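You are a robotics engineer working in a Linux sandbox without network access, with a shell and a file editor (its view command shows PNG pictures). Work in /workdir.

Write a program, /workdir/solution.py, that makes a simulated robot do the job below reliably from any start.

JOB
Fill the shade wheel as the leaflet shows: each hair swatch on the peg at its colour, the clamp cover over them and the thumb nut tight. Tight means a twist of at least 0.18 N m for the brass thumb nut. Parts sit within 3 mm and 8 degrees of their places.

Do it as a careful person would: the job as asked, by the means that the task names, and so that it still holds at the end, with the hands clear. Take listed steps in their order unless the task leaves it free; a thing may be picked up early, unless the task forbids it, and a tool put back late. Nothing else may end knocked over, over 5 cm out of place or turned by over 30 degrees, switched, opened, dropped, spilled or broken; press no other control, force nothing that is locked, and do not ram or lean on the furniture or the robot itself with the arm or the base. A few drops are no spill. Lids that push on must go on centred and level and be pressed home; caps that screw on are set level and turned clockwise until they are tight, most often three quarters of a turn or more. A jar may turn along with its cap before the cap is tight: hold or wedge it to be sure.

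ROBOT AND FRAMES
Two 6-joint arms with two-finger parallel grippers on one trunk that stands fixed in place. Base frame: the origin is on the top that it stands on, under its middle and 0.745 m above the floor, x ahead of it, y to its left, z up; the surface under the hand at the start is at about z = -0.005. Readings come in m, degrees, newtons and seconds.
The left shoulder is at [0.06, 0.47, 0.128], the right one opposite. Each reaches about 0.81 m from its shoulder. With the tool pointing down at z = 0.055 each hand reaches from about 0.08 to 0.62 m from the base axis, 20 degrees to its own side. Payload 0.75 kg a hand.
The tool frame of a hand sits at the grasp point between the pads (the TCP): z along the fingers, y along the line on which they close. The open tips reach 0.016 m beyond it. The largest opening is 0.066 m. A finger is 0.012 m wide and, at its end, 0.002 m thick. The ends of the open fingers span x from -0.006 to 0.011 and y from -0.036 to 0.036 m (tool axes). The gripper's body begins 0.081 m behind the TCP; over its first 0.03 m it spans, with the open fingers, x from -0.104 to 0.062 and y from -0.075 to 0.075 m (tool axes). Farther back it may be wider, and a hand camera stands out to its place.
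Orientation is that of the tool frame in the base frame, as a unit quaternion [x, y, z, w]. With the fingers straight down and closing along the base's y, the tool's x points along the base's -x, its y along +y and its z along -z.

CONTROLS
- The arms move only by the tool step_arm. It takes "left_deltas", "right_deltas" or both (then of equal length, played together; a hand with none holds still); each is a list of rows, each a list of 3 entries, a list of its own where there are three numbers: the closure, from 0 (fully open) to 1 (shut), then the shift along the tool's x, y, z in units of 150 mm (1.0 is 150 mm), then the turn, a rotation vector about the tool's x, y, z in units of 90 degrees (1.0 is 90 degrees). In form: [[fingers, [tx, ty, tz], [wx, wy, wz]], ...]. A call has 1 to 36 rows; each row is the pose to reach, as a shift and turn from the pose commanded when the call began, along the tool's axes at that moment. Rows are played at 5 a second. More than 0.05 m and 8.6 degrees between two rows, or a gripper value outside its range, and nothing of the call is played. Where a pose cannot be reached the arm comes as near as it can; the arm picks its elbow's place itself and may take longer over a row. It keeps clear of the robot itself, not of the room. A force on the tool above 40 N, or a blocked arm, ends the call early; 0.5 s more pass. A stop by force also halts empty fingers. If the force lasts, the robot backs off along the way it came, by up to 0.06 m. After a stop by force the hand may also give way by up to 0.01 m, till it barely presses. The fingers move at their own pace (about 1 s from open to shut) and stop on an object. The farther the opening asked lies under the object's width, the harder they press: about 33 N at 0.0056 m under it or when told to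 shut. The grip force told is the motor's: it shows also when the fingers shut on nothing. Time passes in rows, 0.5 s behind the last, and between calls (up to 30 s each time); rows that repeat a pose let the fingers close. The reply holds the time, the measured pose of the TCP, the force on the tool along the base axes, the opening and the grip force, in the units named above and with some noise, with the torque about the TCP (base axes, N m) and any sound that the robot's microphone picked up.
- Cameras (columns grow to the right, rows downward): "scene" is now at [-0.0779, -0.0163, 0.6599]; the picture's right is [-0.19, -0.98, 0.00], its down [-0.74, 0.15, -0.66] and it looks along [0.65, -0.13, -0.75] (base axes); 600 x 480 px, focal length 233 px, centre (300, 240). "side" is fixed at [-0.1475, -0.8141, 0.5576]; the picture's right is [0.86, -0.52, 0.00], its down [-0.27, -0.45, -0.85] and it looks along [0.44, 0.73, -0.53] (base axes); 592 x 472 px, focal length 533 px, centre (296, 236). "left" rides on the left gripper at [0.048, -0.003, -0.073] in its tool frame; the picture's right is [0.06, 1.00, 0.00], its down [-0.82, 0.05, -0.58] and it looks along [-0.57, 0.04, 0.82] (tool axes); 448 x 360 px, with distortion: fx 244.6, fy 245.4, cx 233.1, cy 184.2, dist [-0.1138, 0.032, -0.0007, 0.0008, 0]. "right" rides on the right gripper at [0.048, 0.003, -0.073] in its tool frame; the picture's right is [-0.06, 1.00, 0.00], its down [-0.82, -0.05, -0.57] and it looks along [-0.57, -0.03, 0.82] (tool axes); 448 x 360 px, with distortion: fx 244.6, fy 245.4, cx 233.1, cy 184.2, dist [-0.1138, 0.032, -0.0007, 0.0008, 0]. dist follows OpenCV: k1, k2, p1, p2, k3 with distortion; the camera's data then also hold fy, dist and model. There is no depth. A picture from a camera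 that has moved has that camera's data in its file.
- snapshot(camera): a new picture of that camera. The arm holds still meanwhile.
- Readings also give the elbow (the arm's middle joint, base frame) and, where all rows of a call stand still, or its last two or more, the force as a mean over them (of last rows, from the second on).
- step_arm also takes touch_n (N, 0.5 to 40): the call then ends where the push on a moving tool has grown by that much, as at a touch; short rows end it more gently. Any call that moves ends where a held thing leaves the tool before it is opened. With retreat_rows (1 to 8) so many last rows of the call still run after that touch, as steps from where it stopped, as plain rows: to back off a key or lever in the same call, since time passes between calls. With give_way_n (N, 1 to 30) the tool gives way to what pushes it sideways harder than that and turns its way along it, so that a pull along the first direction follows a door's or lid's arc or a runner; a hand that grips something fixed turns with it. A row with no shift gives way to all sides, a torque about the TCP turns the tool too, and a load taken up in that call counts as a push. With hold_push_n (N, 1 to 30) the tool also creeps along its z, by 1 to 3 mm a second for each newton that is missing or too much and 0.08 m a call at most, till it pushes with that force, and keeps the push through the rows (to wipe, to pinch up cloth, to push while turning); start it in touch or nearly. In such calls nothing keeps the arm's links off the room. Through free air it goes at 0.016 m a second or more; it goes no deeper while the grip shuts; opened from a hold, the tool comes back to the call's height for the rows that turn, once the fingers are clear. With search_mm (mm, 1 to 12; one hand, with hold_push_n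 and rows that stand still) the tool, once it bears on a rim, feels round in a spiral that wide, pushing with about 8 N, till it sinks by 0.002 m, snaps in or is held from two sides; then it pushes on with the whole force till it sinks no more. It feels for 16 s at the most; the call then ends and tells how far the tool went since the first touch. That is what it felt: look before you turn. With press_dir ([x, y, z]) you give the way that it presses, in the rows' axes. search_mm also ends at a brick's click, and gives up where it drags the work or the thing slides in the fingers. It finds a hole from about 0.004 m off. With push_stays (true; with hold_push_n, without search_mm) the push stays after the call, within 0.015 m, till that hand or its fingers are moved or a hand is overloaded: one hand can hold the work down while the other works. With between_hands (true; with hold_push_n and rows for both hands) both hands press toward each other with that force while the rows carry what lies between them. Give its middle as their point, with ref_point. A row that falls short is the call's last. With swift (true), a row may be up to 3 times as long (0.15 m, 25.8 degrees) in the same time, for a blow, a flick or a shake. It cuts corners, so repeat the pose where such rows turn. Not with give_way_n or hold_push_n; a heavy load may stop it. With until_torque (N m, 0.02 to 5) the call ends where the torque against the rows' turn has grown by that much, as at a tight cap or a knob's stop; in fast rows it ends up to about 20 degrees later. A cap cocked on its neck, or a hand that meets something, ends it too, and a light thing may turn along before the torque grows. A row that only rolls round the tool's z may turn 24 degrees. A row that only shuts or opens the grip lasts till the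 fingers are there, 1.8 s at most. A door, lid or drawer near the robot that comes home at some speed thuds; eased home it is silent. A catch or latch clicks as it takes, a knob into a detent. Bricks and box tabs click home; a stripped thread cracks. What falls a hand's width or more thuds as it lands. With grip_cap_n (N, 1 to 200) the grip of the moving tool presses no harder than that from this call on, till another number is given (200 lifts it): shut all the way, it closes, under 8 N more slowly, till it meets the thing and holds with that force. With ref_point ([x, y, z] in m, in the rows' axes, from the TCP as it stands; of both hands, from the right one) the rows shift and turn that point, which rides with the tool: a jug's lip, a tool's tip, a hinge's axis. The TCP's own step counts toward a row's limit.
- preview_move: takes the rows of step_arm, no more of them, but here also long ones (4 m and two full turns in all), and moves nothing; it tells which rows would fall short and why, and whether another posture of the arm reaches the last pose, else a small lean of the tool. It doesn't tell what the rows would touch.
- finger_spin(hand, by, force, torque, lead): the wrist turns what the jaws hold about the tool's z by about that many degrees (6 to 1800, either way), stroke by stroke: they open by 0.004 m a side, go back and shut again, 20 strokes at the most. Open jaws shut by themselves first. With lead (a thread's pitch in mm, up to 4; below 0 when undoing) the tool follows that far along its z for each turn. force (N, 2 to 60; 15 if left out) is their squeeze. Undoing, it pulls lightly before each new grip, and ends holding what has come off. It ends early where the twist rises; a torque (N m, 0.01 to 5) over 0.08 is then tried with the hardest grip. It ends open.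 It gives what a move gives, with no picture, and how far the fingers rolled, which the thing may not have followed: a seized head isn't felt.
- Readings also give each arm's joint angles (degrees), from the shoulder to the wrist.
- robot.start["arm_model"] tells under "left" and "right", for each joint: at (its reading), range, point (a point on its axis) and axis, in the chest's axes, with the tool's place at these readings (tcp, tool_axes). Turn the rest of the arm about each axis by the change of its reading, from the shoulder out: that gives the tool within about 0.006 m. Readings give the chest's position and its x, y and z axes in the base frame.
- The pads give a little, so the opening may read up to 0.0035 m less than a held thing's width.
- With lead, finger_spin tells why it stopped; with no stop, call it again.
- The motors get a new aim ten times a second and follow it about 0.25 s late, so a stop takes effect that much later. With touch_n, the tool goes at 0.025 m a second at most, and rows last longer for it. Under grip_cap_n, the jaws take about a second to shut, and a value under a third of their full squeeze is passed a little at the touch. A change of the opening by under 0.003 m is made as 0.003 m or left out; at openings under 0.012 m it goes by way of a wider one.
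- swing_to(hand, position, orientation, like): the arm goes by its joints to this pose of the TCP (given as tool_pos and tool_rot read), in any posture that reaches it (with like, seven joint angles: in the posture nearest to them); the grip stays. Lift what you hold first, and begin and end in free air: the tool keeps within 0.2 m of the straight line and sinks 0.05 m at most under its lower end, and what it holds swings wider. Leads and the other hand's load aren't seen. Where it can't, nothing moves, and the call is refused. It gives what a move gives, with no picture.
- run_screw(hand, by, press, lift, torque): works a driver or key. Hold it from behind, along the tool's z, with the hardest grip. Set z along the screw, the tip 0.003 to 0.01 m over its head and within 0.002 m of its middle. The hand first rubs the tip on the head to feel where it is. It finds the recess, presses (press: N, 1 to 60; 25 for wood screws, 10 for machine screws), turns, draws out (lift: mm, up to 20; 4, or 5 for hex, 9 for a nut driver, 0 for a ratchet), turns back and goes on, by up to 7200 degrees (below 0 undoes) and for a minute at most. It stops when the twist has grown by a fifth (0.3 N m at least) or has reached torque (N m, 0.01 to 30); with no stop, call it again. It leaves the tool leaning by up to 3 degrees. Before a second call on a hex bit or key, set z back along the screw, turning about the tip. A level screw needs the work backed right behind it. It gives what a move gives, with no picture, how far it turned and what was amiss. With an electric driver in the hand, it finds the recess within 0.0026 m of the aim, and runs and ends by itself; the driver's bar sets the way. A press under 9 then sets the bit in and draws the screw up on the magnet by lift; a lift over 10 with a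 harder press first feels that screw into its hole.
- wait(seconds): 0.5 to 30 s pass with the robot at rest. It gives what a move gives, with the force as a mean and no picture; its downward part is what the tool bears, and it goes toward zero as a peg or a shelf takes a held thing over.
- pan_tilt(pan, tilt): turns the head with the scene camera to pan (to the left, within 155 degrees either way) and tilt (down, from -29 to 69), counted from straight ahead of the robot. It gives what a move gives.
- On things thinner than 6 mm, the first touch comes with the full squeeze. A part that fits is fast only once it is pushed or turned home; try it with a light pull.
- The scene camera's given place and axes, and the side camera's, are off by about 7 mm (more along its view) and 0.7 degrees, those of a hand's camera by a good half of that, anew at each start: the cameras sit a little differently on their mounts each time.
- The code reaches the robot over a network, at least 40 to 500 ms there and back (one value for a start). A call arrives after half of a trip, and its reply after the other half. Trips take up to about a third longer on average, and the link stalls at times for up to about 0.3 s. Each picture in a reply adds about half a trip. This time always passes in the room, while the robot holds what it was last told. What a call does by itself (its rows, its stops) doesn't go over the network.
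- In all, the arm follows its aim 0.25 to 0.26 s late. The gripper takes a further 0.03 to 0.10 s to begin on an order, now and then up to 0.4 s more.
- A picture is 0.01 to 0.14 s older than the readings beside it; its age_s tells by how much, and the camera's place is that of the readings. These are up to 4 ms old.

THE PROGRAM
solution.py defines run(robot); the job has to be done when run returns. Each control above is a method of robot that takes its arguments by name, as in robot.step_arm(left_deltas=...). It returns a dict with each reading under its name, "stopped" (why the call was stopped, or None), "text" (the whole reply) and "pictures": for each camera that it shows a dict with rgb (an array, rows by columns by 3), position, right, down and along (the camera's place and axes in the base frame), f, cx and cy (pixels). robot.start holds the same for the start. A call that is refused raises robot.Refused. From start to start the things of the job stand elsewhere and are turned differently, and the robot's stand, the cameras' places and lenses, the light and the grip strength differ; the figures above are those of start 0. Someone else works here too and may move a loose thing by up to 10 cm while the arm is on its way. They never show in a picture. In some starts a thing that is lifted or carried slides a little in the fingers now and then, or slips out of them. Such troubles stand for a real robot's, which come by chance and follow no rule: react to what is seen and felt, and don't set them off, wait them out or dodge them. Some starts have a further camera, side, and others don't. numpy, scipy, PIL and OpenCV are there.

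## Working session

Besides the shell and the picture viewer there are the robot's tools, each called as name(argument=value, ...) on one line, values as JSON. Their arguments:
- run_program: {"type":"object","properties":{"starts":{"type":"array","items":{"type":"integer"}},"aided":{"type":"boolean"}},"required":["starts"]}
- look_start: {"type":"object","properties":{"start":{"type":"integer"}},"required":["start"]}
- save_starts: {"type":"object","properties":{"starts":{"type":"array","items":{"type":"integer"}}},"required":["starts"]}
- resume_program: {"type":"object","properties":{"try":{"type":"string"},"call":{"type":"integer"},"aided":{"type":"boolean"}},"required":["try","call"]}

Start 0 reads:
time_s: 0.0
left_tool_pos: [0.3067, 0.1778, 0.2518]
left_tool_rot: [0.0, 1.0, 0.004, -0.004]
left_contact_force: [-0.4, 0.1, 0.4]
left_ft_torque: [0.02, 0.04, 0.01]
left_opening: 0.066
left_finger_force: 0.1
left_joint angles: [49.8, 5.1, 0.0, 79.1, 0.0, 96.4, 49.8]
left_elbow: [0.1158, 0.404, 0.4221]
right_tool_pos: [0.3286, -0.1327, 0.2738]
right_tool_rot: [-0.001, 1.0, -0.005, -0.004]
right_contact_force: [0.6, 0.0, 0.4]
right_ft_torque: [-0.02, -0.02, -0.01]
right_opening: 0.066
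right_finger_force: 0.1
right_joint angles: [51.4, 16.8, 0.0, 58.6, 0.0, 105.4, 51.3]
right_elbow: [0.15, -0.3581, 0.398]
chest position: [0.0001, -0.0001, 0.1282]
chest axes: [[1.0, -0.0001, 0.0], [0.0001, 1.0, 0.0], [0.0, 0.0, 1.0]]
head pan, tilt: [-11.2, 48.6]
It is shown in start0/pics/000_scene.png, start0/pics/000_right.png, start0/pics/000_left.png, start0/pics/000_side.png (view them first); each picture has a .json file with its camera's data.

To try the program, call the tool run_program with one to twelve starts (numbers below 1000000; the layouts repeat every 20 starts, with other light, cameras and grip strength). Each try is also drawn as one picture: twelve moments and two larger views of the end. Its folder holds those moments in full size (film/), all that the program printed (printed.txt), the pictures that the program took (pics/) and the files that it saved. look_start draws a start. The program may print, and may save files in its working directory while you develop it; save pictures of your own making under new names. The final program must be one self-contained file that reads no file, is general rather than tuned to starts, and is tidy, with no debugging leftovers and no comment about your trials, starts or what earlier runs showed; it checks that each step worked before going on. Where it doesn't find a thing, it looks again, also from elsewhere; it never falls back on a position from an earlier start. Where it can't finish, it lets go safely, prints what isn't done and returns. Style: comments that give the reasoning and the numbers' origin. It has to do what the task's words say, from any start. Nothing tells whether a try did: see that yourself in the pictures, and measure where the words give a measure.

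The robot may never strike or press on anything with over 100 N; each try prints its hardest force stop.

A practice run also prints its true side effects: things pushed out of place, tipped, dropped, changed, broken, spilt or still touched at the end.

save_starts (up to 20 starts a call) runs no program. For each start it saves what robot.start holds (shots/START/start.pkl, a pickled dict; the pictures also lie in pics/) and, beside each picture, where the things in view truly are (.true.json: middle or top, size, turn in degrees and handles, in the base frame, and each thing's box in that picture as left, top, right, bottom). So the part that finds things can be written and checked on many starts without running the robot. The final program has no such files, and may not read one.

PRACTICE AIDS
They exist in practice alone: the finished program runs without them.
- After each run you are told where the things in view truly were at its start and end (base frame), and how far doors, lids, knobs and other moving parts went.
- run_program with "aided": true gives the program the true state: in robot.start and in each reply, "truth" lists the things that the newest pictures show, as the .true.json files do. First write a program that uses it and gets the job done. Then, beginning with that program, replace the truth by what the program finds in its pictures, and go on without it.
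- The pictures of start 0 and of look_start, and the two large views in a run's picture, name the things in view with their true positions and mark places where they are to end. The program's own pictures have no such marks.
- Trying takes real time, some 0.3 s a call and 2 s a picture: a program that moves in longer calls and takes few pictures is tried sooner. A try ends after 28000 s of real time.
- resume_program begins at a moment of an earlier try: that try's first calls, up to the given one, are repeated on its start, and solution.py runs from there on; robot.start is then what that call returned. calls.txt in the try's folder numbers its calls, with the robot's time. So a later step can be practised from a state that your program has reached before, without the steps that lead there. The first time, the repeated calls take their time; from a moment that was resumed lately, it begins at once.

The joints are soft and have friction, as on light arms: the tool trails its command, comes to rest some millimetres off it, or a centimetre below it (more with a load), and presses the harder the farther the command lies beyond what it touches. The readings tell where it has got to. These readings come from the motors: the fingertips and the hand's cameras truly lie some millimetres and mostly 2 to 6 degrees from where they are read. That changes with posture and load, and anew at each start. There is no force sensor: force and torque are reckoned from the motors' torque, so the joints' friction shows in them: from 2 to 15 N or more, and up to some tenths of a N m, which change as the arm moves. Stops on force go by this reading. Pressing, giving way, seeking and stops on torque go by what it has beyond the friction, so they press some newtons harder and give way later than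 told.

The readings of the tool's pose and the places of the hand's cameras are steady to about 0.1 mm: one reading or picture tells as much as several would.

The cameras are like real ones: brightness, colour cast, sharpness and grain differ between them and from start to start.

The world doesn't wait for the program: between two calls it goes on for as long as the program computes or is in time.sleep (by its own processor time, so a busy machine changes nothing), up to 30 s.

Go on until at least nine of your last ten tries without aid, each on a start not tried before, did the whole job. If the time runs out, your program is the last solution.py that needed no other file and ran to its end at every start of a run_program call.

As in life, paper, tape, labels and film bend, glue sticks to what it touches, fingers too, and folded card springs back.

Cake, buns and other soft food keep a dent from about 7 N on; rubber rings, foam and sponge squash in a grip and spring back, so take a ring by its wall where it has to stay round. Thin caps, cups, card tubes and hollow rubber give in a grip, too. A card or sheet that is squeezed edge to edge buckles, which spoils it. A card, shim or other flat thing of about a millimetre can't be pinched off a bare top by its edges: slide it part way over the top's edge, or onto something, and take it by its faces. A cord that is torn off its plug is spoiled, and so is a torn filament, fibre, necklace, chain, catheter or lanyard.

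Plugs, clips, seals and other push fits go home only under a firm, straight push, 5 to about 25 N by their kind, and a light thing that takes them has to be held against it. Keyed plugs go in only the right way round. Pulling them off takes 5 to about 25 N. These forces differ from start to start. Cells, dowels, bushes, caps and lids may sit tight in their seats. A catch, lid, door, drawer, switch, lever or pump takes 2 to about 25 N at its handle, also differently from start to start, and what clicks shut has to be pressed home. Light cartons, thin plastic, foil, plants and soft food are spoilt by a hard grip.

```bash
cd /workdir; ls -laR . | head -50; for f in start0/pics/*.json; do echo $f; cat $f; echo; done
```

```text
.:
total 16
drwxr-xr-x  4 agent agent 4096 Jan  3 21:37 .
drwxr-xr-x 22 root  root  4096 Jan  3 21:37 ..
drwxr-xr-x  2 agent agent 4096 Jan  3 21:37 pics
drwxr-xr-x  3 agent agent 4096 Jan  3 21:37 start0

./pics:
total 8
drwxr-xr-x 2 agent agent 4096 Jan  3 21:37 .
drwxr-xr-x 4 agent agent 4096 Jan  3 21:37 ..

./start0:
total 12
drwxr-xr-x 3 agent agent 4096 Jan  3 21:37 .
drwxr-xr-x 4 agent agent 4096 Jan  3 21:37 ..
drwxr-xr-x 2 agent agent 4096 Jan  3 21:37 pics

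./start0/pics:
total 1420
drwxr-xr-x 2 agent agent   4096 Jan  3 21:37 .
drwxr-xr-x 3 agent agent   4096 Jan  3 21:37 ..
-rw-r--r-- 1 agent agent    275 Jan  1  1970 000_left.json
-rw-r--r-- 1 agent agent 211531 Jan  1  1970 000_left.png
-rw-r--r-- 1 agent agent    279 Jan  1  1970 000_right.json
-rw-r--r-- 1 agent agent 258279 Jan  1  1970 000_right.png
-rw-r--r-- 1 agent agent    201 Jan  1  1970 000_scene.json
-rw-r--r-- 1 agent agent 470587 Jan  1  1970 000_scene.png
-rw-r--r-- 1 agent agent    199 Jan  1  1970 000_side.json
-rw-r--r-- 1 agent agent 481869 Jan  1  1970 000_side.png
start0/pics/000_left.json
{"position": [0.2598, 0.1748, 0.3246], "right": [-0.0596, 0.9981, 0.0096], "down": [0.8202, 0.0435, 0.5704], "along": [0.569, 0.0419, -0.8213], "f": 244.6, "cx": 233.1, "cy": 184.2, "fy": 245.4, "dist": [-0.1138, 0.032, -0.0007, 0.0008, 0], "model": "radial", "age_s": 0.042}
start0/pics/000_right.json
{"position": [0.2813, -0.1289, 0.3469], "right": [0.0575, 0.9983, -0.0119], "down": [0.8218, -0.0406, 0.5683], "along": [0.5669, -0.0425, -0.8227], "f": 244.6, "cx": 233.1, "cy": 184.2, "fy": 245.4, "dist": [-0.1138, 0.032, -0.0007, 0.0008, 0], "model": "radial", "age_s": 0.048}
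start0/pics/000_scene.json
{"position": [-0.0779, -0.0163, 0.6599], "right": [-0.1946, -0.9809, 0.0], "down": [-0.7355, 0.1459, -0.6616], "along": [0.6489, -0.1288, -0.7499], "f": 232.7, "cx": 300.0, "cy": 240.0, "age_s": 0.037}
start0/pics/000_side.json
{"position": [-0.1475, -0.8141, 0.5576], "right": [0.8553, -0.5181, 0.0], "down": [-0.2727, -0.4502, -0.8502], "along": [0.4405, 0.7272, -0.5264], "f": 532.8, "cx": 296.0, "cy": 236.0, "age_s": 0.08}
```

View /workdir/start0/pics/000_scene.png

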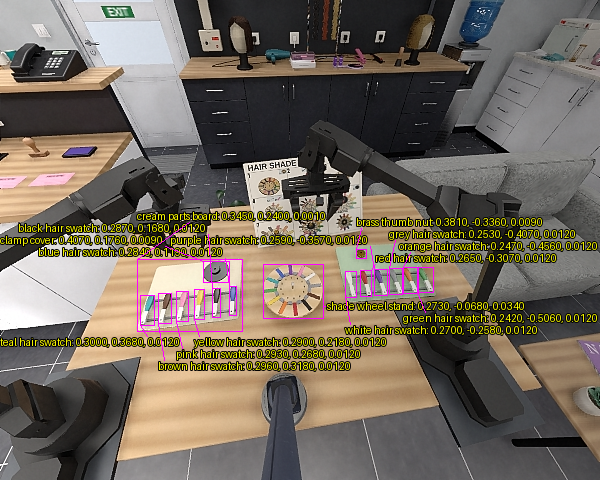

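View /workdir/start0/pics/000_right.png

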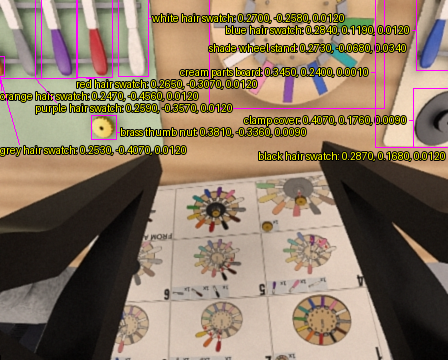

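View /workdir/start0/pics/000_left.png

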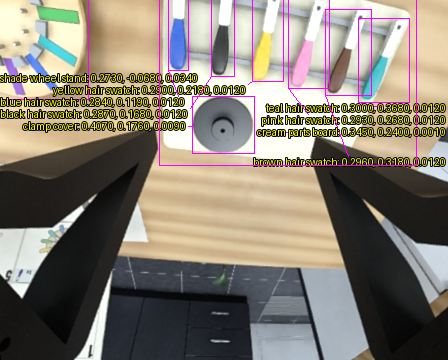

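View /workdir/start0/pics/000_side.png

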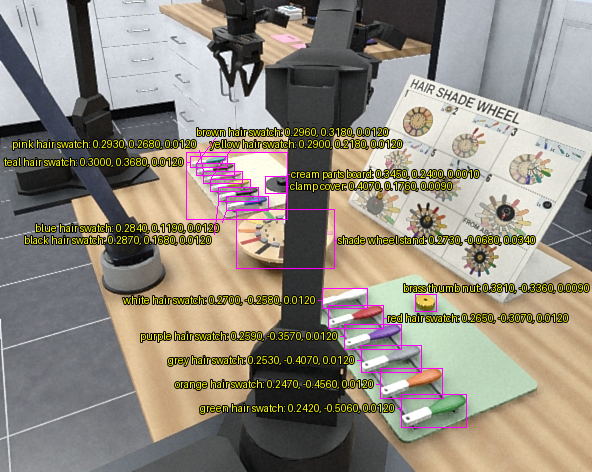

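save_starts(starts=[0,1,2,3,4,5,6,7,8,9,10,11,12,13,14,15,16,17,18,19])

```text
shots/0: start.pkl, pics/000_scene.true.json, pics/000_right.true.json, pics/000_left.true.json, pics/000_side.true.json
shots/1: start.pkl, pics/000_scene.true.json, pics/000_right.true.json, pics/000_left.true.json, pics/000_side.true.json
shots/2: start.pkl, pics/000_scene.true.json, pics/000_right.true.json, pics/000_left.true.json, pics/000_side.true.json
shots/3: start.pkl, pics/000_scene.true.json, pics/000_right.true.json, pics/000_left.true.json, pics/000_side.true.json
shots/4: start.pkl, pics/000_scene.true.json, pics/000_right.true.json, pics/000_left.true.json, pics/000_side.true.json
shots/5: start.pkl, pics/000_scene.true.json, pics/000_right.true.json, pics/000_left.true.json, pics/000_side.true.json
shots/6: start.pkl, pics/000_scene.true.json, pics/000_right.true.json, pics/000_left.true.json, pics/000_side.true.json
shots/7: start.pkl, pics/000_scene.true.json, pics/000_right.true.json, pics/000_left.true.json, pics/000_side.true.json
shots/8: start.pkl, pics/000_scene.true.json, pics/000_right.true.json, pics/000_left.true.json, pics/000_side.true.json
shots/9: start.pkl, pics/000_scene.true.json, pics/000_right.true.json, pics/000_left.true.json, pics/000_side.true.json
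shots/10: start.pkl, pics/000_scene.true.json, pics/000_right.true.json, pics/000_left.true.json, pics/000_side.true.json
shots/11: start.pkl, pics/000_scene.true.json, pics/000_right.true.json, pics/000_left.true.json, pics/000_side.true.json
shots/12: start.pkl, pics/000_scene.true.json, pics/000_right.true.json, pics/000_left.true.json, pics/000_side.true.json
shots/13: start.pkl, pics/000_scene.true.json, pics/000_right.true.json, pics/000_left.true.json, pics/000_side.true.json
shots/14: start.pkl, pics/000_scene.true.json, pics/000_right.true.json, pics/000_left.true.json, pics/000_side.true.json
shots/15: start.pkl, pics/000_scene.true.json, pics/000_right.true.json, pics/000_left.true.json, pics/000_side.true.json
shots/16: start.pkl, pics/000_scene.true.json, pics/000_right.true.json, pics/000_left.true.json, pics/000_side.true.json
shots/17: start.pkl, pics/000_scene.true.json, pics/000_right.true.json, pics/000_left.true.json, pics/000_side.true.json
shots/18: start.pkl, pics/000_scene.true.json, pics/000_right.true.json, pics/000_left.true.json, pics/000_side.true.json
shots/19: start.pkl, pics/000_scene.true.json, pics/000_right.true.json, pics/000_left.true.json, pics/000_side.true.json
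```

```bash
cd /workdir; nproc; free -g; python3 -V; python3 -c "import cv2, scipy, numpy; print(cv2.__version__, scipy.__version__, numpy.__version__)"; pip list 2>/dev/null | head -50
```

```text
2
               total        used        free      shared  buff/cache   available
Mem:               3           0           3           0           0           3
Swap:              0           0           0
Python 3.13.15
4.12.0 1.16.1 2.3.5
```

```bash
cd /workdir; ls shots/0 shots/0/pics; cat shots/0/pics/000_scene.true.json; python3 -c "
import pickle
s=pickle.load(open('shots/0/start.pkl','rb'))
for k,v in s.items():
    if k=='pictures':
        for c,p in v.items(): print(c,{a:(b if a!='rgb' else b.shape) for a,b in p.items()})
    else: print(k,':',v)
"
```

```text
shots/0:
pics
start.pkl

shots/0/pics:
000_left.json
000_left.png
000_left.true.json
000_right.json
000_right.png
000_right.true.json
000_scene.json
000_scene.png
000_scene.true.json
000_side.json
000_side.png
000_side.true.json
{"time_s": 0.0, "things": [{"name": "shade wheel stand", "centre": [0.273, -0.068, 0.034], "size": [0.184, 0.184, 0.078], "yaw": 86.0, "tilt": 0, "foot_top_z": [-0.005, 0.073], "box": [263, 264, 323, 318]}, {"name": "red hair swatch", "centre": [0.265, -0.307, 0.012], "size": [0.094, 0.02, 0.008], "yaw": -7.0, "tilt": 0, "foot_top_z": [0.008, 0.016], "box": [360, 270, 371, 296]}, {"name": "orange hair swatch", "centre": [0.247, -0.456, 0.012], "size": [0.094, 0.02, 0.008], "yaw": -7.0, "tilt": 0, "foot_top_z": [0.008, 0.016], "box": [403, 267, 418, 293]}, {"name": "yellow hair swatch", "centre": [0.29, 0.218, 0.012], "size": [0.094, 0.02, 0.008], "yaw": -4.0, "tilt": 0, "foot_top_z": [0.008, 0.016], "box": [194, 289, 204, 319]}, {"name": "green hair swatch", "centre": [0.242, -0.506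, 0.012], "size": [0.094, 0.02, 0.008], "yaw": -7.0, "tilt": 0, "foot_top_z": [0.008, 0.016], "box": [417, 267, 433, 292]}, {"name": "teal hair swatch", "centre": [0.3, 0.368, 0.012], "size": [0.094, 0.02, 0.008], "yaw": -4.0, "tilt": 0, "foot_top_z": [0.008, 0.016], "box": [140, 295, 154, 325]}, {"name": "blue hair swatch", "centre": [0.284, 0.119, 0.012], "size": [0.094, 0.02, 0.008], "yaw": -4.0, "tilt": 0, "foot_top_z": [0.008, 0.016], "box": [229, 286, 236, 315]}, {"name": "purple hair swatch", "centre": [0.259, -0.357, 0.012], "size": [0.094, 0.02, 0.008], "yaw": -7.0, "tilt": 0, "foot_top_z": [0.008, 0.016], "box": [374, 269, 387, 295]}, {"name": "pink hair swatch", "centre": [0.293, 0.268, 0.012], "size": [0.094, 0.02, 0.008], "yaw": -4.0, "tilt": 0, "foot_top_z": [0.008, 0.016], "box": [176, 291, 188, 321]}, {"name": "white hair swatch", "centre": [0.27, -0.258, 0.012], "size": [0.094, 0.02, 0.008], "yaw": -7.0, "tilt": 0, "foot_top_z": [0.008, 0.016], "box": [345, 271, 356, 297]}, {"name": "grey hair swatch", "centre": [0.253, -0.407, 0.012], "size": [0.094, 0.02, 0.008], "yaw": -7.0, "tilt": 0, "foot_top_z": [0.008, 0.016], "box": [389, 268, 402, 294]}, {"name": "brown hair swatch", "centre": [0.296, 0.318, 0.012], "size": [0.094, 0.02, 0.008], "yaw": -4.0, "tilt": 0, "foot_top_z": [0.008, 0.016], "box": [158, 293, 171, 323]}, {"name": "black hair swatch", "centre": [0.287, 0.168, 0.012], "size": [0.094, 0.02, 0.008], "yaw": -4.0, "tilt": 0, "foot_top_z": [0.008, 0.016], "box": [212, 288, 220, 317]}, {"name": "clamp cover", "centre": [0.407, 0.176, 0.009], "size": [0.086, 0.086, 0.016], "yaw": -94.0, "tilt": 0, "foot_top_z": [0.001, 0.017], "box": [203, 261, 229, 282]}, {"name": "brass thumb nut", "centre": [0.381, -0.336, 0.009], "size": [0.032, 0.032, 0.016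], "yaw": -97.0, "tilt": 0, "foot_top_z": [0.001, 0.017], "box": [356, 249, 366, 258]}, {"name": "cream parts board", "centre": [0.345, 0.24, 0.001], "size": [0.29, 0.224, 0.013], "yaw": -94.0, "tilt": 0, "foot_top_z": [-0.005, 0.008], "box": [137, 259, 242, 331]}]}stopped : None
text : time_s: 0.0
left_tool_pos: [0.3067, 0.1778, 0.2518]
left_tool_rot: [0.0, 1.0, 0.004, -0.004]
left_contact_force: [-0.4, 0.1, 0.4]
left_ft_torque: [0.02, 0.04, 0.01]
left_opening: 0.066
left_finger_force: 0.1
left_joint angles: [49.8, 5.1, 0.0, 79.1, 0.0, 96.4, 49.8]
left_elbow: [0.1158, 0.404, 0.4221]
right_tool_pos: [0.3286, -0.1327, 0.2738]
right_tool_rot: [-0.001, 1.0, -0.005, -0.004]
right_contact_force: [0.6, 0.0, 0.4]
right_ft_torque: [-0.02, -0.02, -0.01]
right_opening: 0.066
right_finger_force: 0.1
right_joint angles: [51.4, 16.8, 0.0, 58.6, 0.0, 105.4, 51.3]
right_elbow: [0.15, -0.3581, 0.398]
chest position: [0.0001, -0.0001, 0.1282]
chest axes: [[1.0, -0.0001, 0.0], [0.0001, 1.0, 0.0], [0.0, 0.0, 1.0]]
head pan, tilt: [-11.2, 48.6]
time_s : 0.0
left_tool_pos : [0.3067, 0.1778, 0.2518]
left_tool_rot : [0.0, 1.0, 0.004, -0.004]
left_contact_force : [-0.4, 0.1, 0.4]
left_ft_torque : [0.02, 0.04, 0.01]
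left_opening : 0.066
left_finger_force : 0.1
left_joint angles : [49.8, 5.1, 0.0, 79.1, 0.0, 96.4, 49.8]
left_elbow : [0.1158, 0.404, 0.4221]
right_tool_pos : [0.3286, -0.1327, 0.2738]
right_tool_rot : [-0.001, 1.0, -0.005, -0.004]
right_contact_force : [0.6, 0.0, 0.4]
right_ft_torque : [-0.02, -0.02, -0.01]
right_opening : 0.066
right_finger_force : 0.1
right_joint angles : [51.4, 16.8, 0.0, 58.6, 0.0, 105.4, 51.3]
right_elbow : [0.15, -0.3581, 0.398]
chest position : [0.0001, -0.0001, 0.1282]
chest axes : [[1.0, -0.0001, 0.0], [0.0001, 1.0, 0.0], [0.0, 0.0, 1.0]]
head pan, tilt : [-11.2, 48.6]
scene {'position': array([-0.0779, -0.0163,  0.6599]), 'right': array([-0.1946, -0.9809,  0.    ]), 'down': array([-0.7355,  0.1459, -0.6616]), 'along': array([ 0.6489, -0.1288, -0.7499]), 'f': 232.7, 'cx': 300.0, 'cy': 240.0, 'age_s': 0.037, 'rgb': (480, 600, 3)}
right {'position': array([ 0.2813, -0.1289,  0.3469]), 'right': array([ 0.0575,  0.9983, -0.0119]), 'down': array([ 0.8218, -0.0406,  0.5683]), 'along': array([ 0.5669, -0.0425, -0.8227]), 'f': 244.6, 'cx': 233.1, 'cy': 184.2, 'fy': 245.4, 'dist': array([-0.1138,  0.032 , -0.0007,  0.0008,  0.    ]), 'model': 'radial', 'age_s': 0.048, 'rgb': (360, 448, 3)}
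left {'position': array([0.2598, 0.1748, 0.3246]), 'right': array([-0.0596,  0.9981,  0.0096]), 'down': array([0.8202, 0.0435, 0.5704]), 'along': array([ 0.569 ,  0.0419, -0.8213]), 'f': 244.6, 'cx': 233.1, 'cy': 184.2, 'fy': 245.4, 'dist': array([-0.1138,  0.032 , -0.0007,  0.0008,  0.    ]), 'model': 'radial', 'age_s': 0.042, 'rgb': (360, 448, 3)}
side {'position': array([-0.1475, -0.8141,  0.5576]), 'right': array([ 0.8553, -0.5181,  0.    ]), 'down': array([-0.2727, -0.4502, -0.8502]), 'along': array([ 0.4405,  0.7272, -0.5264]), 'f': 532.8, 'cx': 296.0, 'cy': 236.0, 'age_s': 0.08, 'rgb': (472, 592, 3)}
arm_model : {'left': {'at': [49.8, 5.13, 0.0, 79.11, -0.02, 96.43, 49.78], 'range': [[-175.0, 175.0], [-104.0, 70.0], [0.0, 0.0], [2.0, 178.0], [-175.0, 175.0], [-105.0, 126.0], [-175.0, 175.0]], 'point': [[0.06, 0.47, -0.048], [0.06, 0.47, 0.0], [0.06, 0.47, 0.0], [0.1156, 0.4042, 0.2935], [0.2441, 0.2522, 0.3136], [0.3083, 0.1762, 0.3236], [0.3075, 0.1772, 0.2189]], 'axis': [[0.0, 0.0, -1.0], [0.7638, 0.6455, 0.0], [0.0, 0.0, 0.0], [0.7638, 0.6455, 0.0], [-0.6423, 0.7599, -0.1003], [0.7637, 0.6455, 0.0004], [0.0074, -0.0093, 0.9999]], 'slides': [False, False, False, False, False, False, False], 'tcp': [0.3069, 0.1781, 0.1239], 'tool_axes': [[-1.0, -0.0005, 0.0066], [-0.0005, 1.0, 0.0093], [-0.0066, 0.0093, -0.9999]]}, 'right': {'at': [51.45, 16.8, 0.0, 58.63, 0.04, 105.42, 51.26], 'range': [[-175.0, 175.0], [-104.0, 70.0], [0.0, 0.0], [2.0, 178.0], [-175.0, 175.0], [-105.0, 126.0], [-175.0, 175.0]], 'point': [[0.06, -0.47, -0.048], [0.06, -0.47, 0.0], [0.06, -0.47, 0.0], [0.1496, -0.3576, 0.27], [0.2702, -0.2062, 0.3203], [0.3305, -0.1305, 0.3455], [0.3295, -0.1317, 0.2408]], 'axis': [[0.0, 0.0, 1.0], [-0.782, 0.6232, 0.0], [0.0, 0.0, 0.0], [-0.782, 0.6232, 0.0], [0.6032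, 0.7569, 0.2516], [-0.7822, 0.6231, 0.0007], [-0.0098, -0.0112, -0.9999]], 'slides': [False, False, False, False, False, False, False], 'tcp': [0.3286, -0.1328, 0.1458], 'tool_axes': [[-1.0, -0.0027, 0.009], [-0.0028, 0.9999, -0.0112], [-0.009, -0.0112, -0.9999]]}}
```

```bash
cd /workdir; cat > summ.py <<'E'
import json,glob,pickle
for s in range(20):
    T={}
    for f in glob.glob(f'shots/{s}/pics/*.true.json'):
        for t in json.load(open(f))['things']: T[t['name']]=t
    st=pickle.load(open(f'shots/{s}/start.pkl','rb'))
    print('==',s,st['left_tool_pos'],st['right_tool_pos'],st['head pan, tilt'],list(st['pictures']))
    for n,t in sorted(T.items(),key=lambda a:-a[1]['centre'][1]):
        print('   ',n,t['centre'],t['size'],t['yaw'],t['foot_top_z'],{k:v for k,v in t.items() if k not in('name','centre','size','yaw','tilt','foot_top_z','box')})
E
python3 summ.py | head -120
```

```text
== 0 [0.3067, 0.1778, 0.2518] [0.3286, -0.1327, 0.2738] [-11.2, 48.6] ['scene', 'right', 'left', 'side']
    teal hair swatch [0.3, 0.368, 0.012] [0.094, 0.02, 0.008] -4.0 [0.008, 0.016] {}
    brown hair swatch [0.296, 0.318, 0.012] [0.094, 0.02, 0.008] -4.0 [0.008, 0.016] {}
    pink hair swatch [0.293, 0.268, 0.012] [0.094, 0.02, 0.008] -4.0 [0.008, 0.016] {}
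    cream parts board [0.345, 0.24, 0.001] [0.29, 0.224, 0.013] -94.0 [-0.005, 0.008] {}
    yellow hair swatch [0.29, 0.218, 0.012] [0.094, 0.02, 0.008] -4.0 [0.008, 0.016] {}
    clamp cover [0.407, 0.176, 0.009] [0.086, 0.086, 0.016] -94.0 [0.001, 0.017] {}
    black hair swatch [0.287, 0.168, 0.012] [0.094, 0.02, 0.008] -4.0 [0.008, 0.016] {}
    blue hair swatch [0.284, 0.119, 0.012] [0.094, 0.02, 0.008] -4.0 [0.008, 0.016] {}
    shade wheel stand [0.273, -0.068, 0.034] [0.184, 0.184, 0.078] 86.0 [-0.005, 0.073] {}
    white hair swatch [0.27, -0.258, 0.012] [0.094, 0.02, 0.008] -7.0 [0.008, 0.016] {}
    red hair swatch [0.265, -0.307, 0.012] [0.094, 0.02, 0.008] -7.0 [0.008, 0.016] {}
    brass thumb nut [0.381, -0.336, 0.009] [0.032, 0.032, 0.016] -97.0 [0.001, 0.017] {}
    purple hair swatch [0.259, -0.357, 0.012] [0.094, 0.02, 0.008] -7.0 [0.008, 0.016] {}
    grey hair swatch [0.253, -0.407, 0.012] [0.094, 0.02, 0.008] -7.0 [0.008, 0.016] {}
    orange hair swatch [0.247, -0.456, 0.012] [0.094, 0.02, 0.008] -7.0 [0.008, 0.016] {}
    green hair swatch [0.242, -0.506, 0.012] [0.094, 0.02, 0.008] -7.0 [0.008, 0.016] {}
== 1 [0.2823, 0.215, 0.2891] [0.2849, -0.057, 0.2619] [-3.2, 54.5] ['scene', 'right', 'left', 'side']
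    teal hair swatch [0.335, 0.411, 0.013] [0.094, 0.02, 0.008] -6.0 [0.009, 0.017] {}
    brown hair swatch [0.33, 0.361, 0.013] [0.094, 0.02, 0.008] -6.0 [0.009, 0.017] {}
    pink hair swatch [0.324, 0.311, 0.013] [0.094, 0.02, 0.008] -6.0 [0.009, 0.017] {}
    cream parts board [0.374, 0.281, 0.003] [0.29, 0.224, 0.013] -96.0 [-0.004, 0.009] {}
    yellow hair swatch [0.319, 0.262, 0.013] [0.094, 0.02, 0.008] -6.0 [0.009, 0.017] {}
    black hair swatch [0.313, 0.212, 0.013] [0.094, 0.02, 0.008] -6.0 [0.009, 0.017] {}
    clamp cover [0.419, 0.183, 0.01] [0.086, 0.086, 0.016] -6.0 [0.002, 0.018] {}
    blue hair swatch [0.308, 0.162, 0.013] [0.094, 0.02, 0.008] -6.0 [0.009, 0.017] {}
    shade wheel stand [0.352, -0.015, 0.035] [0.184, 0.184, 0.078] 104.0 [-0.004, 0.074] {}
    white hair swatch [0.285, -0.175, 0.013] [0.094, 0.02, 0.008] -11.0 [0.009, 0.017] {}
    red hair swatch [0.276, -0.224, 0.013] [0.094, 0.02, 0.008] -11.0 [0.009, 0.017] {}
    brass thumb nut [0.38, -0.24, 0.01] [0.032, 0.032, 0.016] -65.0 [0.002, 0.018] {}
    purple hair swatch [0.266, -0.273, 0.013] [0.094, 0.02, 0.008] -11.0 [0.009, 0.017] {}
    grey hair swatch [0.257, -0.322, 0.013] [0.094, 0.02, 0.008] -11.0 [0.009, 0.017] {}
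    orange hair swatch [0.248, -0.372, 0.013] [0.094, 0.02, 0.008] -11.0 [0.009, 0.017] {}
    green hair swatch [0.238, -0.421, 0.013] [0.094, 0.02, 0.008] -11.0 [0.009, 0.017] {}
== 2 [0.305, 0.1798, 0.2946] [0.3336, -0.1188, 0.2321] [-4.9, 60.0] ['scene', 'right', 'left', 'side']
    teal hair swatch [0.331, 0.377, 0.015] [0.094, 0.02, 0.008] -11.0 [0.011, 0.019] {}
    brown hair swatch [0.322, 0.328, 0.015] [0.094, 0.02, 0.008] -11.0 [0.011, 0.019] {}
    pink hair swatch [0.312, 0.279, 0.015] [0.094, 0.02, 0.008] -11.0 [0.011, 0.019] {}
    yellow hair swatch [0.302, 0.23, 0.015] [0.094, 0.02, 0.008] -11.0 [0.011, 0.019] {}
    black hair swatch [0.293, 0.181, 0.015] [0.094, 0.02, 0.008] -11.0 [0.011, 0.019] {}
    clamp cover [0.413, 0.173, 0.012] [0.086, 0.086, 0.016] -101.0 [0.004, 0.02] {}
    blue hair swatch [0.283, 0.132, 0.015] [0.094, 0.02, 0.008] -11.0 [0.011, 0.019] {}
    shade wheel stand [0.261, -0.065, 0.037] [0.184, 0.184, 0.078] 67.0 [-0.002, 0.076] {}
    shade wheel leaflet [0.572, -0.171, 0.131] [0.42, 0.193, 0.265] -93.0 [-0.002, 0.264] {}
    white hair swatch [0.26, -0.227, 0.015] [0.094, 0.02, 0.008] -2.0 [0.011, 0.019] {}
    red hair swatch [0.258, -0.277, 0.015] [0.094, 0.02, 0.008] -2.0 [0.011, 0.019] {}
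    brass thumb nut [0.392, -0.3, 0.012] [0.032, 0.032, 0.016] -117.0 [0.004, 0.02] {}
    purple hair swatch [0.257, -0.327, 0.015] [0.094, 0.02, 0.008] -2.0 [0.011, 0.019] {}
    grey hair swatch [0.255, -0.377, 0.015] [0.094, 0.02, 0.008] -2.0 [0.011, 0.019] {}
    orange hair swatch [0.254, -0.427, 0.015] [0.094, 0.02, 0.008] -2.0 [0.011, 0.019] {}
    green hair swatch [0.252, -0.476, 0.015] [0.094, 0.02, 0.008] -2.0 [0.011, 0.019] {}
== 3 [0.31, 0.1716, 0.2819] [0.3374, -0.1091, 0.2601] [-6.8, 48.5] ['scene', 'right', 'left', 'side']
    teal hair swatch [0.334, 0.364, 0.009] [0.094, 0.02, 0.008] -13.0 [0.005, 0.013] {}
    brown hair swatch [0.323, 0.315, 0.009] [0.094, 0.02, 0.008] -13.0 [0.005, 0.013] {}
    pink hair swatch [0.312, 0.266, 0.009] [0.094, 0.02, 0.008] -13.0 [0.005, 0.013] {}
    cream parts board [0.359, 0.23, -0.001] [0.29, 0.224, 0.013] -103.0 [-0.008, 0.005] {}
    yellow hair swatch [0.301, 0.218, 0.009] [0.094, 0.02, 0.008] -13.0 [0.005, 0.013] {}
    black hair swatch [0.291, 0.169, 0.009] [0.094, 0.02, 0.008] -13.0 [0.005, 0.013] {}
    blue hair swatch [0.28, 0.12, 0.009] [0.094, 0.02, 0.008] -13.0 [0.005, 0.013] {}
    clamp cover [0.415, 0.119, 0.006] [0.086, 0.086, 0.016] -126.0 [-0.002, 0.014] {}
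    shade wheel stand [0.309, -0.118, 0.031] [0.184, 0.184, 0.078] -176.0 [-0.008, 0.07] {}
    white hair swatch [0.265, -0.259, 0.009] [0.094, 0.02, 0.008] -5.0 [0.005, 0.013] {}
    brass thumb nut [0.397, -0.292, 0.006] [0.032, 0.032, 0.016] 34.0 [-0.002, 0.014] {}
    red hair swatch [0.261, -0.309, 0.009] [0.094, 0.02, 0.008] -5.0 [0.005, 0.013] {}
    purple hair swatch [0.257, -0.358, 0.009] [0.094, 0.02, 0.008] -5.0 [0.005, 0.013] {}
    grey hair swatch [0.252, -0.408, 0.009] [0.094, 0.02, 0.008] -5.0 [0.005, 0.013] {}
    orange hair swatch [0.248, -0.458, 0.009] [0.094, 0.02, 0.008] -5.0 [0.005, 0.013] {}
    green hair swatch [0.244, -0.508, 0.009] [0.094, 0.02, 0.008] -5.0 [0.005, 0.013] {}
== 4 [0.3188, 0.1554, 0.2342] [0.3428, -0.0908, 0.2341] [-3.5, 58.5] ['scene', 'right', 'left', 'side']
    teal hair swatch [0.203, 0.362, 0.017] [0.094, 0.02, 0.008] 9.0 [0.013, 0.021] {}
    brown hair swatch [0.211, 0.313, 0.017] [0.094, 0.02, 0.008] 9.0 [0.013, 0.021] {}
    pink hair swatch [0.219, 0.264, 0.017] [0.094, 0.02, 0.008] 9.0 [0.013, 0.021] {}
    cream parts board [0.275, 0.247, 0.006] [0.29, 0.224, 0.013] -81.0 [0.0, 0.013] {}
    yellow hair swatch [0.226, 0.214, 0.017] [0.094, 0.02, 0.008] 9.0 [0.013, 0.021] {}
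    clamp cover [0.349, 0.198, 0.014] [0.086, 0.086, 0.016] -81.0 [0.006, 0.022] {}
    black hair swatch [0.234, 0.165, 0.017] [0.094, 0.02, 0.008] 9.0 [0.013, 0.021] {}
    blue hair swatch [0.242, 0.115, 0.017] [0.094, 0.02, 0.008] 9.0 [0.013, 0.021] {}
    shade wheel stand [0.292, -0.049, 0.039] [0.184, 0.184, 0.078] 165.0 [0.0, 0.078] {}
    white hair swatch [0.28, -0.214, 0.017] [0.094, 0.02, 0.008] 7.0 [0.013, 0.021] {}
    brass thumb nut [0.379, -0.228, 0.014] [0.032, 0.032, 0.016] 18.0 [0.006, 0.022] {}
    red hair swatch [0.286, -0.264, 0.017] [0.094, 0.02, 0.008] 7.0 [0.013, 0.021] {}
    purple hair swatch [0.292, -0.314, 0.017] [0.094, 0.02, 0.008] 7.0 [0.013, 0.021] {}
    grey hair swatch [0.298, -0.363, 0.017] [0.094, 0.02, 0.008] 7.0 [0.013, 0.021] {}
    orange hair swatch [0.303, -0.413, 0.017] [0.094, 0.02, 0.008] 7.0 [0.013, 0.021] {}
    green hair swatch [0.309, -0.463, 0.017] [0.094, 0.02, 0.008] 7.0 [0.013, 0.021] {}
== 5 [0.357, 0.2951, 0.2328] [0.3405, -0.0991, 0.258] [1.9, 46.8] ['scene', 'right', 'left', 'side']
    teal hair swatch [0.233, 0.392, 0.014] [0.094, 0.02, 0.008] 5.0 [0.01, 0.018] {}
    brown hair swatch [0.237, 0.342, 0.014] [0.094, 0.02, 0.008] 5.0 [0.01, 0.018] {}
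    pink hair swatch [0.242, 0.292, 0.014] [0.094, 0.02, 0.008] 5.0 [0.01, 0.018] {}
    cream parts board [0.297, 0.272, 0.004] [0.29, 0.224, 0.013] -85.0 [-0.003, 0.01] {}
    yellow hair swatch [0.247, 0.242, 0.014] [0.094, 0.02, 0.008] 5.0 [0.01, 0.018] {}
    clamp cover [0.369, 0.196, 0.011] [0.086, 0.086, 0.016] -164.0 [0.003, 0.019] {}
    black hair swatch [0.252, 0.192, 0.014] [0.094, 0.02, 0.008] 5.0 [0.01, 0.018] {}
    blue hair swatch [0.256, 0.143, 0.014] [0.094, 0.02, 0.008] 5.0 [0.01, 0.018] {}
    shade wheel stand [0.353, -0.014, 0.036] [0.184, 0.184, 0.078] -8.0 [-0.003, 0.075] {}
    brass thumb nut [0.418, -0.207, 0.011] [0.032, 0.032, 0.016] -133.0 [0.003, 0.019] {}
    white hair swatch [0.296, -0.211, 0.014] [0.094, 0.02, 0.008] 12.0 [0.01, 0.018] {}
    red hair swatch [0.306, -0.26, 0.014] [0.094, 0.02, 0.008] 12.0 [0.01, 0.018] {}
    purple hair swatch [0.316, -0.309, 0.014] [0.094, 0.02, 0.008] 12.0 [0.01, 0.018] {}
    grey hair swatch [0.327, -0.358, 0.014] [0.094, 0.02, 0.008] 12.0 [0.01, 0.018] {}
    orange hair swatch [0.337, -0.407, 0.014] [0.094, 0.02, 0.008] 12.0 [0.01, 0.018] {}
    green hair swatch [0.348, -0.456, 0.014] [0.094, 0.02, 0.008] 12.0 [0.01, 0.018] {}
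== 6 [0.3449, 0.4898, 0.2769] [0.3958, -0.4693, 0.2046] [3.1, 68.0] ['scene', 'right', 'left', 'side']
    teal hair swatch [0.309, 0.486, 0.013] [0.094, 0.02, 0.008] -13.0 [0.009, 0.017] {}
    brown hair swatch [0.298, 0.437, 0.013] [0.094, 0.02, 0.008] -13.0 [0.009, 0.017] {}
    pink hair swatch [0.287, 0.388, 0.013] [0.094, 0.02, 0.008] -13.0 [0.009, 0.017] {}
    cream parts board [0.333, 0.352, 0.003] [0.29, 0.224, 0.013] -103.0 [-0.004, 0.009] {}
    yellow hair swatch [0.276, 0.339, 0.013] [0.094, 0.02, 0.008] -13.0 [0.009, 0.017] {}
    black hair swatch [0.265, 0.29, 0.013] [0.094, 0.02, 0.008] -13.0 [0.009, 0.017] {}
    clamp cover [0.384, 0.261, 0.01] [0.086, 0.086, 0.016] 13.0 [0.002, 0.018] {}
    blue hair swatch [0.254, 0.242, 0.013] [0.094, 0.02, 0.008] -13.0 [0.009, 0.017] {}
    shade wheel stand [0.26, 0.042, 0.035] [0.184, 0.184, 0.078] -82.0 [-0.004, 0.074] {}
    white hair swatch [0.215, -0.125, 0.013] [0.094, 0.02, 0.008] -6.0 [0.009, 0.017] {}
    red hair swatch [0.21, -0.174, 0.013] [0.094, 0.02, 0.008] -6.0 [0.009, 0.017] {}
    purple hair swatch [0.206, -0.224, 0.013] [0.094, 0.02, 0.008] -6.0 [0.009, 0.017] {}
    brass thumb nut [0.332, -0.231, 0.01] [0.032, 0.032, 0.016] 75.0 [0.002, 0.018] {}
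    grey hair swatch [0.201, -0.274, 0.013] [0.094, 0.02, 0.008] -6.0 [0.009, 0.017] {}
    orange hair swatch [0.196, -0.324, 0.013] [0.094, 0.02, 0.008] -6.0 [0.009, 0.017] {}
    green hair swatch [0.191, -0.374, 0.013] [0.094, 0.02, 0.008] -6.0 [0.009, 0.017] {}
== 7 [0.3597, 0.2141, 0.2297] [0.3488, -0.0609, 0.2273] [-1.1, 55.9] ['scene', 'right', 'left', 'side']Traceback (most recent call last):
  File "/workdir/summ.py", line 9, in <module>
    print('   ',n,t['centre'],t['size'],t['yaw'],t['foot_top_z'],{k:v for k,v in t.items() if k not in('name','centre','size','yaw','tilt','foot_top_z','box')})
    ~~~~~^^^^^^^^^^^^^^^^^^^^^^^^^^^^^^^^^^^^^^^^^^^^^^^^^^^^^^^^^^^^^^^^^^^^^^^^^^^^^^^^^^^^^^^^^^^^^^^^^^^^^^^^^^^^^^^^^^^^^^^^^^^^^^^^^^^^^^^^^^^^^^^^^^^^^^^
BrokenPipeError: [Errno 32] Broken pipe
```

```bash
cd /workdir; mkdir -p v; python3 -c "
from PIL import Image
im=Image.new('RGB',(400*4,220*5))
for s in range(20):
    a=Image.open(f'shots/{s}/pics/000_scene.png').crop((100,140,500,360))
    im.paste(a,((s%4)*400,(s//4)*220))
im.save('v/a.png')
a=Image.open('shots/0/pics/000_side.png').crop((170,60,592,460));a.resize((a.width*3,a.height*3),Image.LANCZOS).save('v/b.png')
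"
```

```text
(no output)
```

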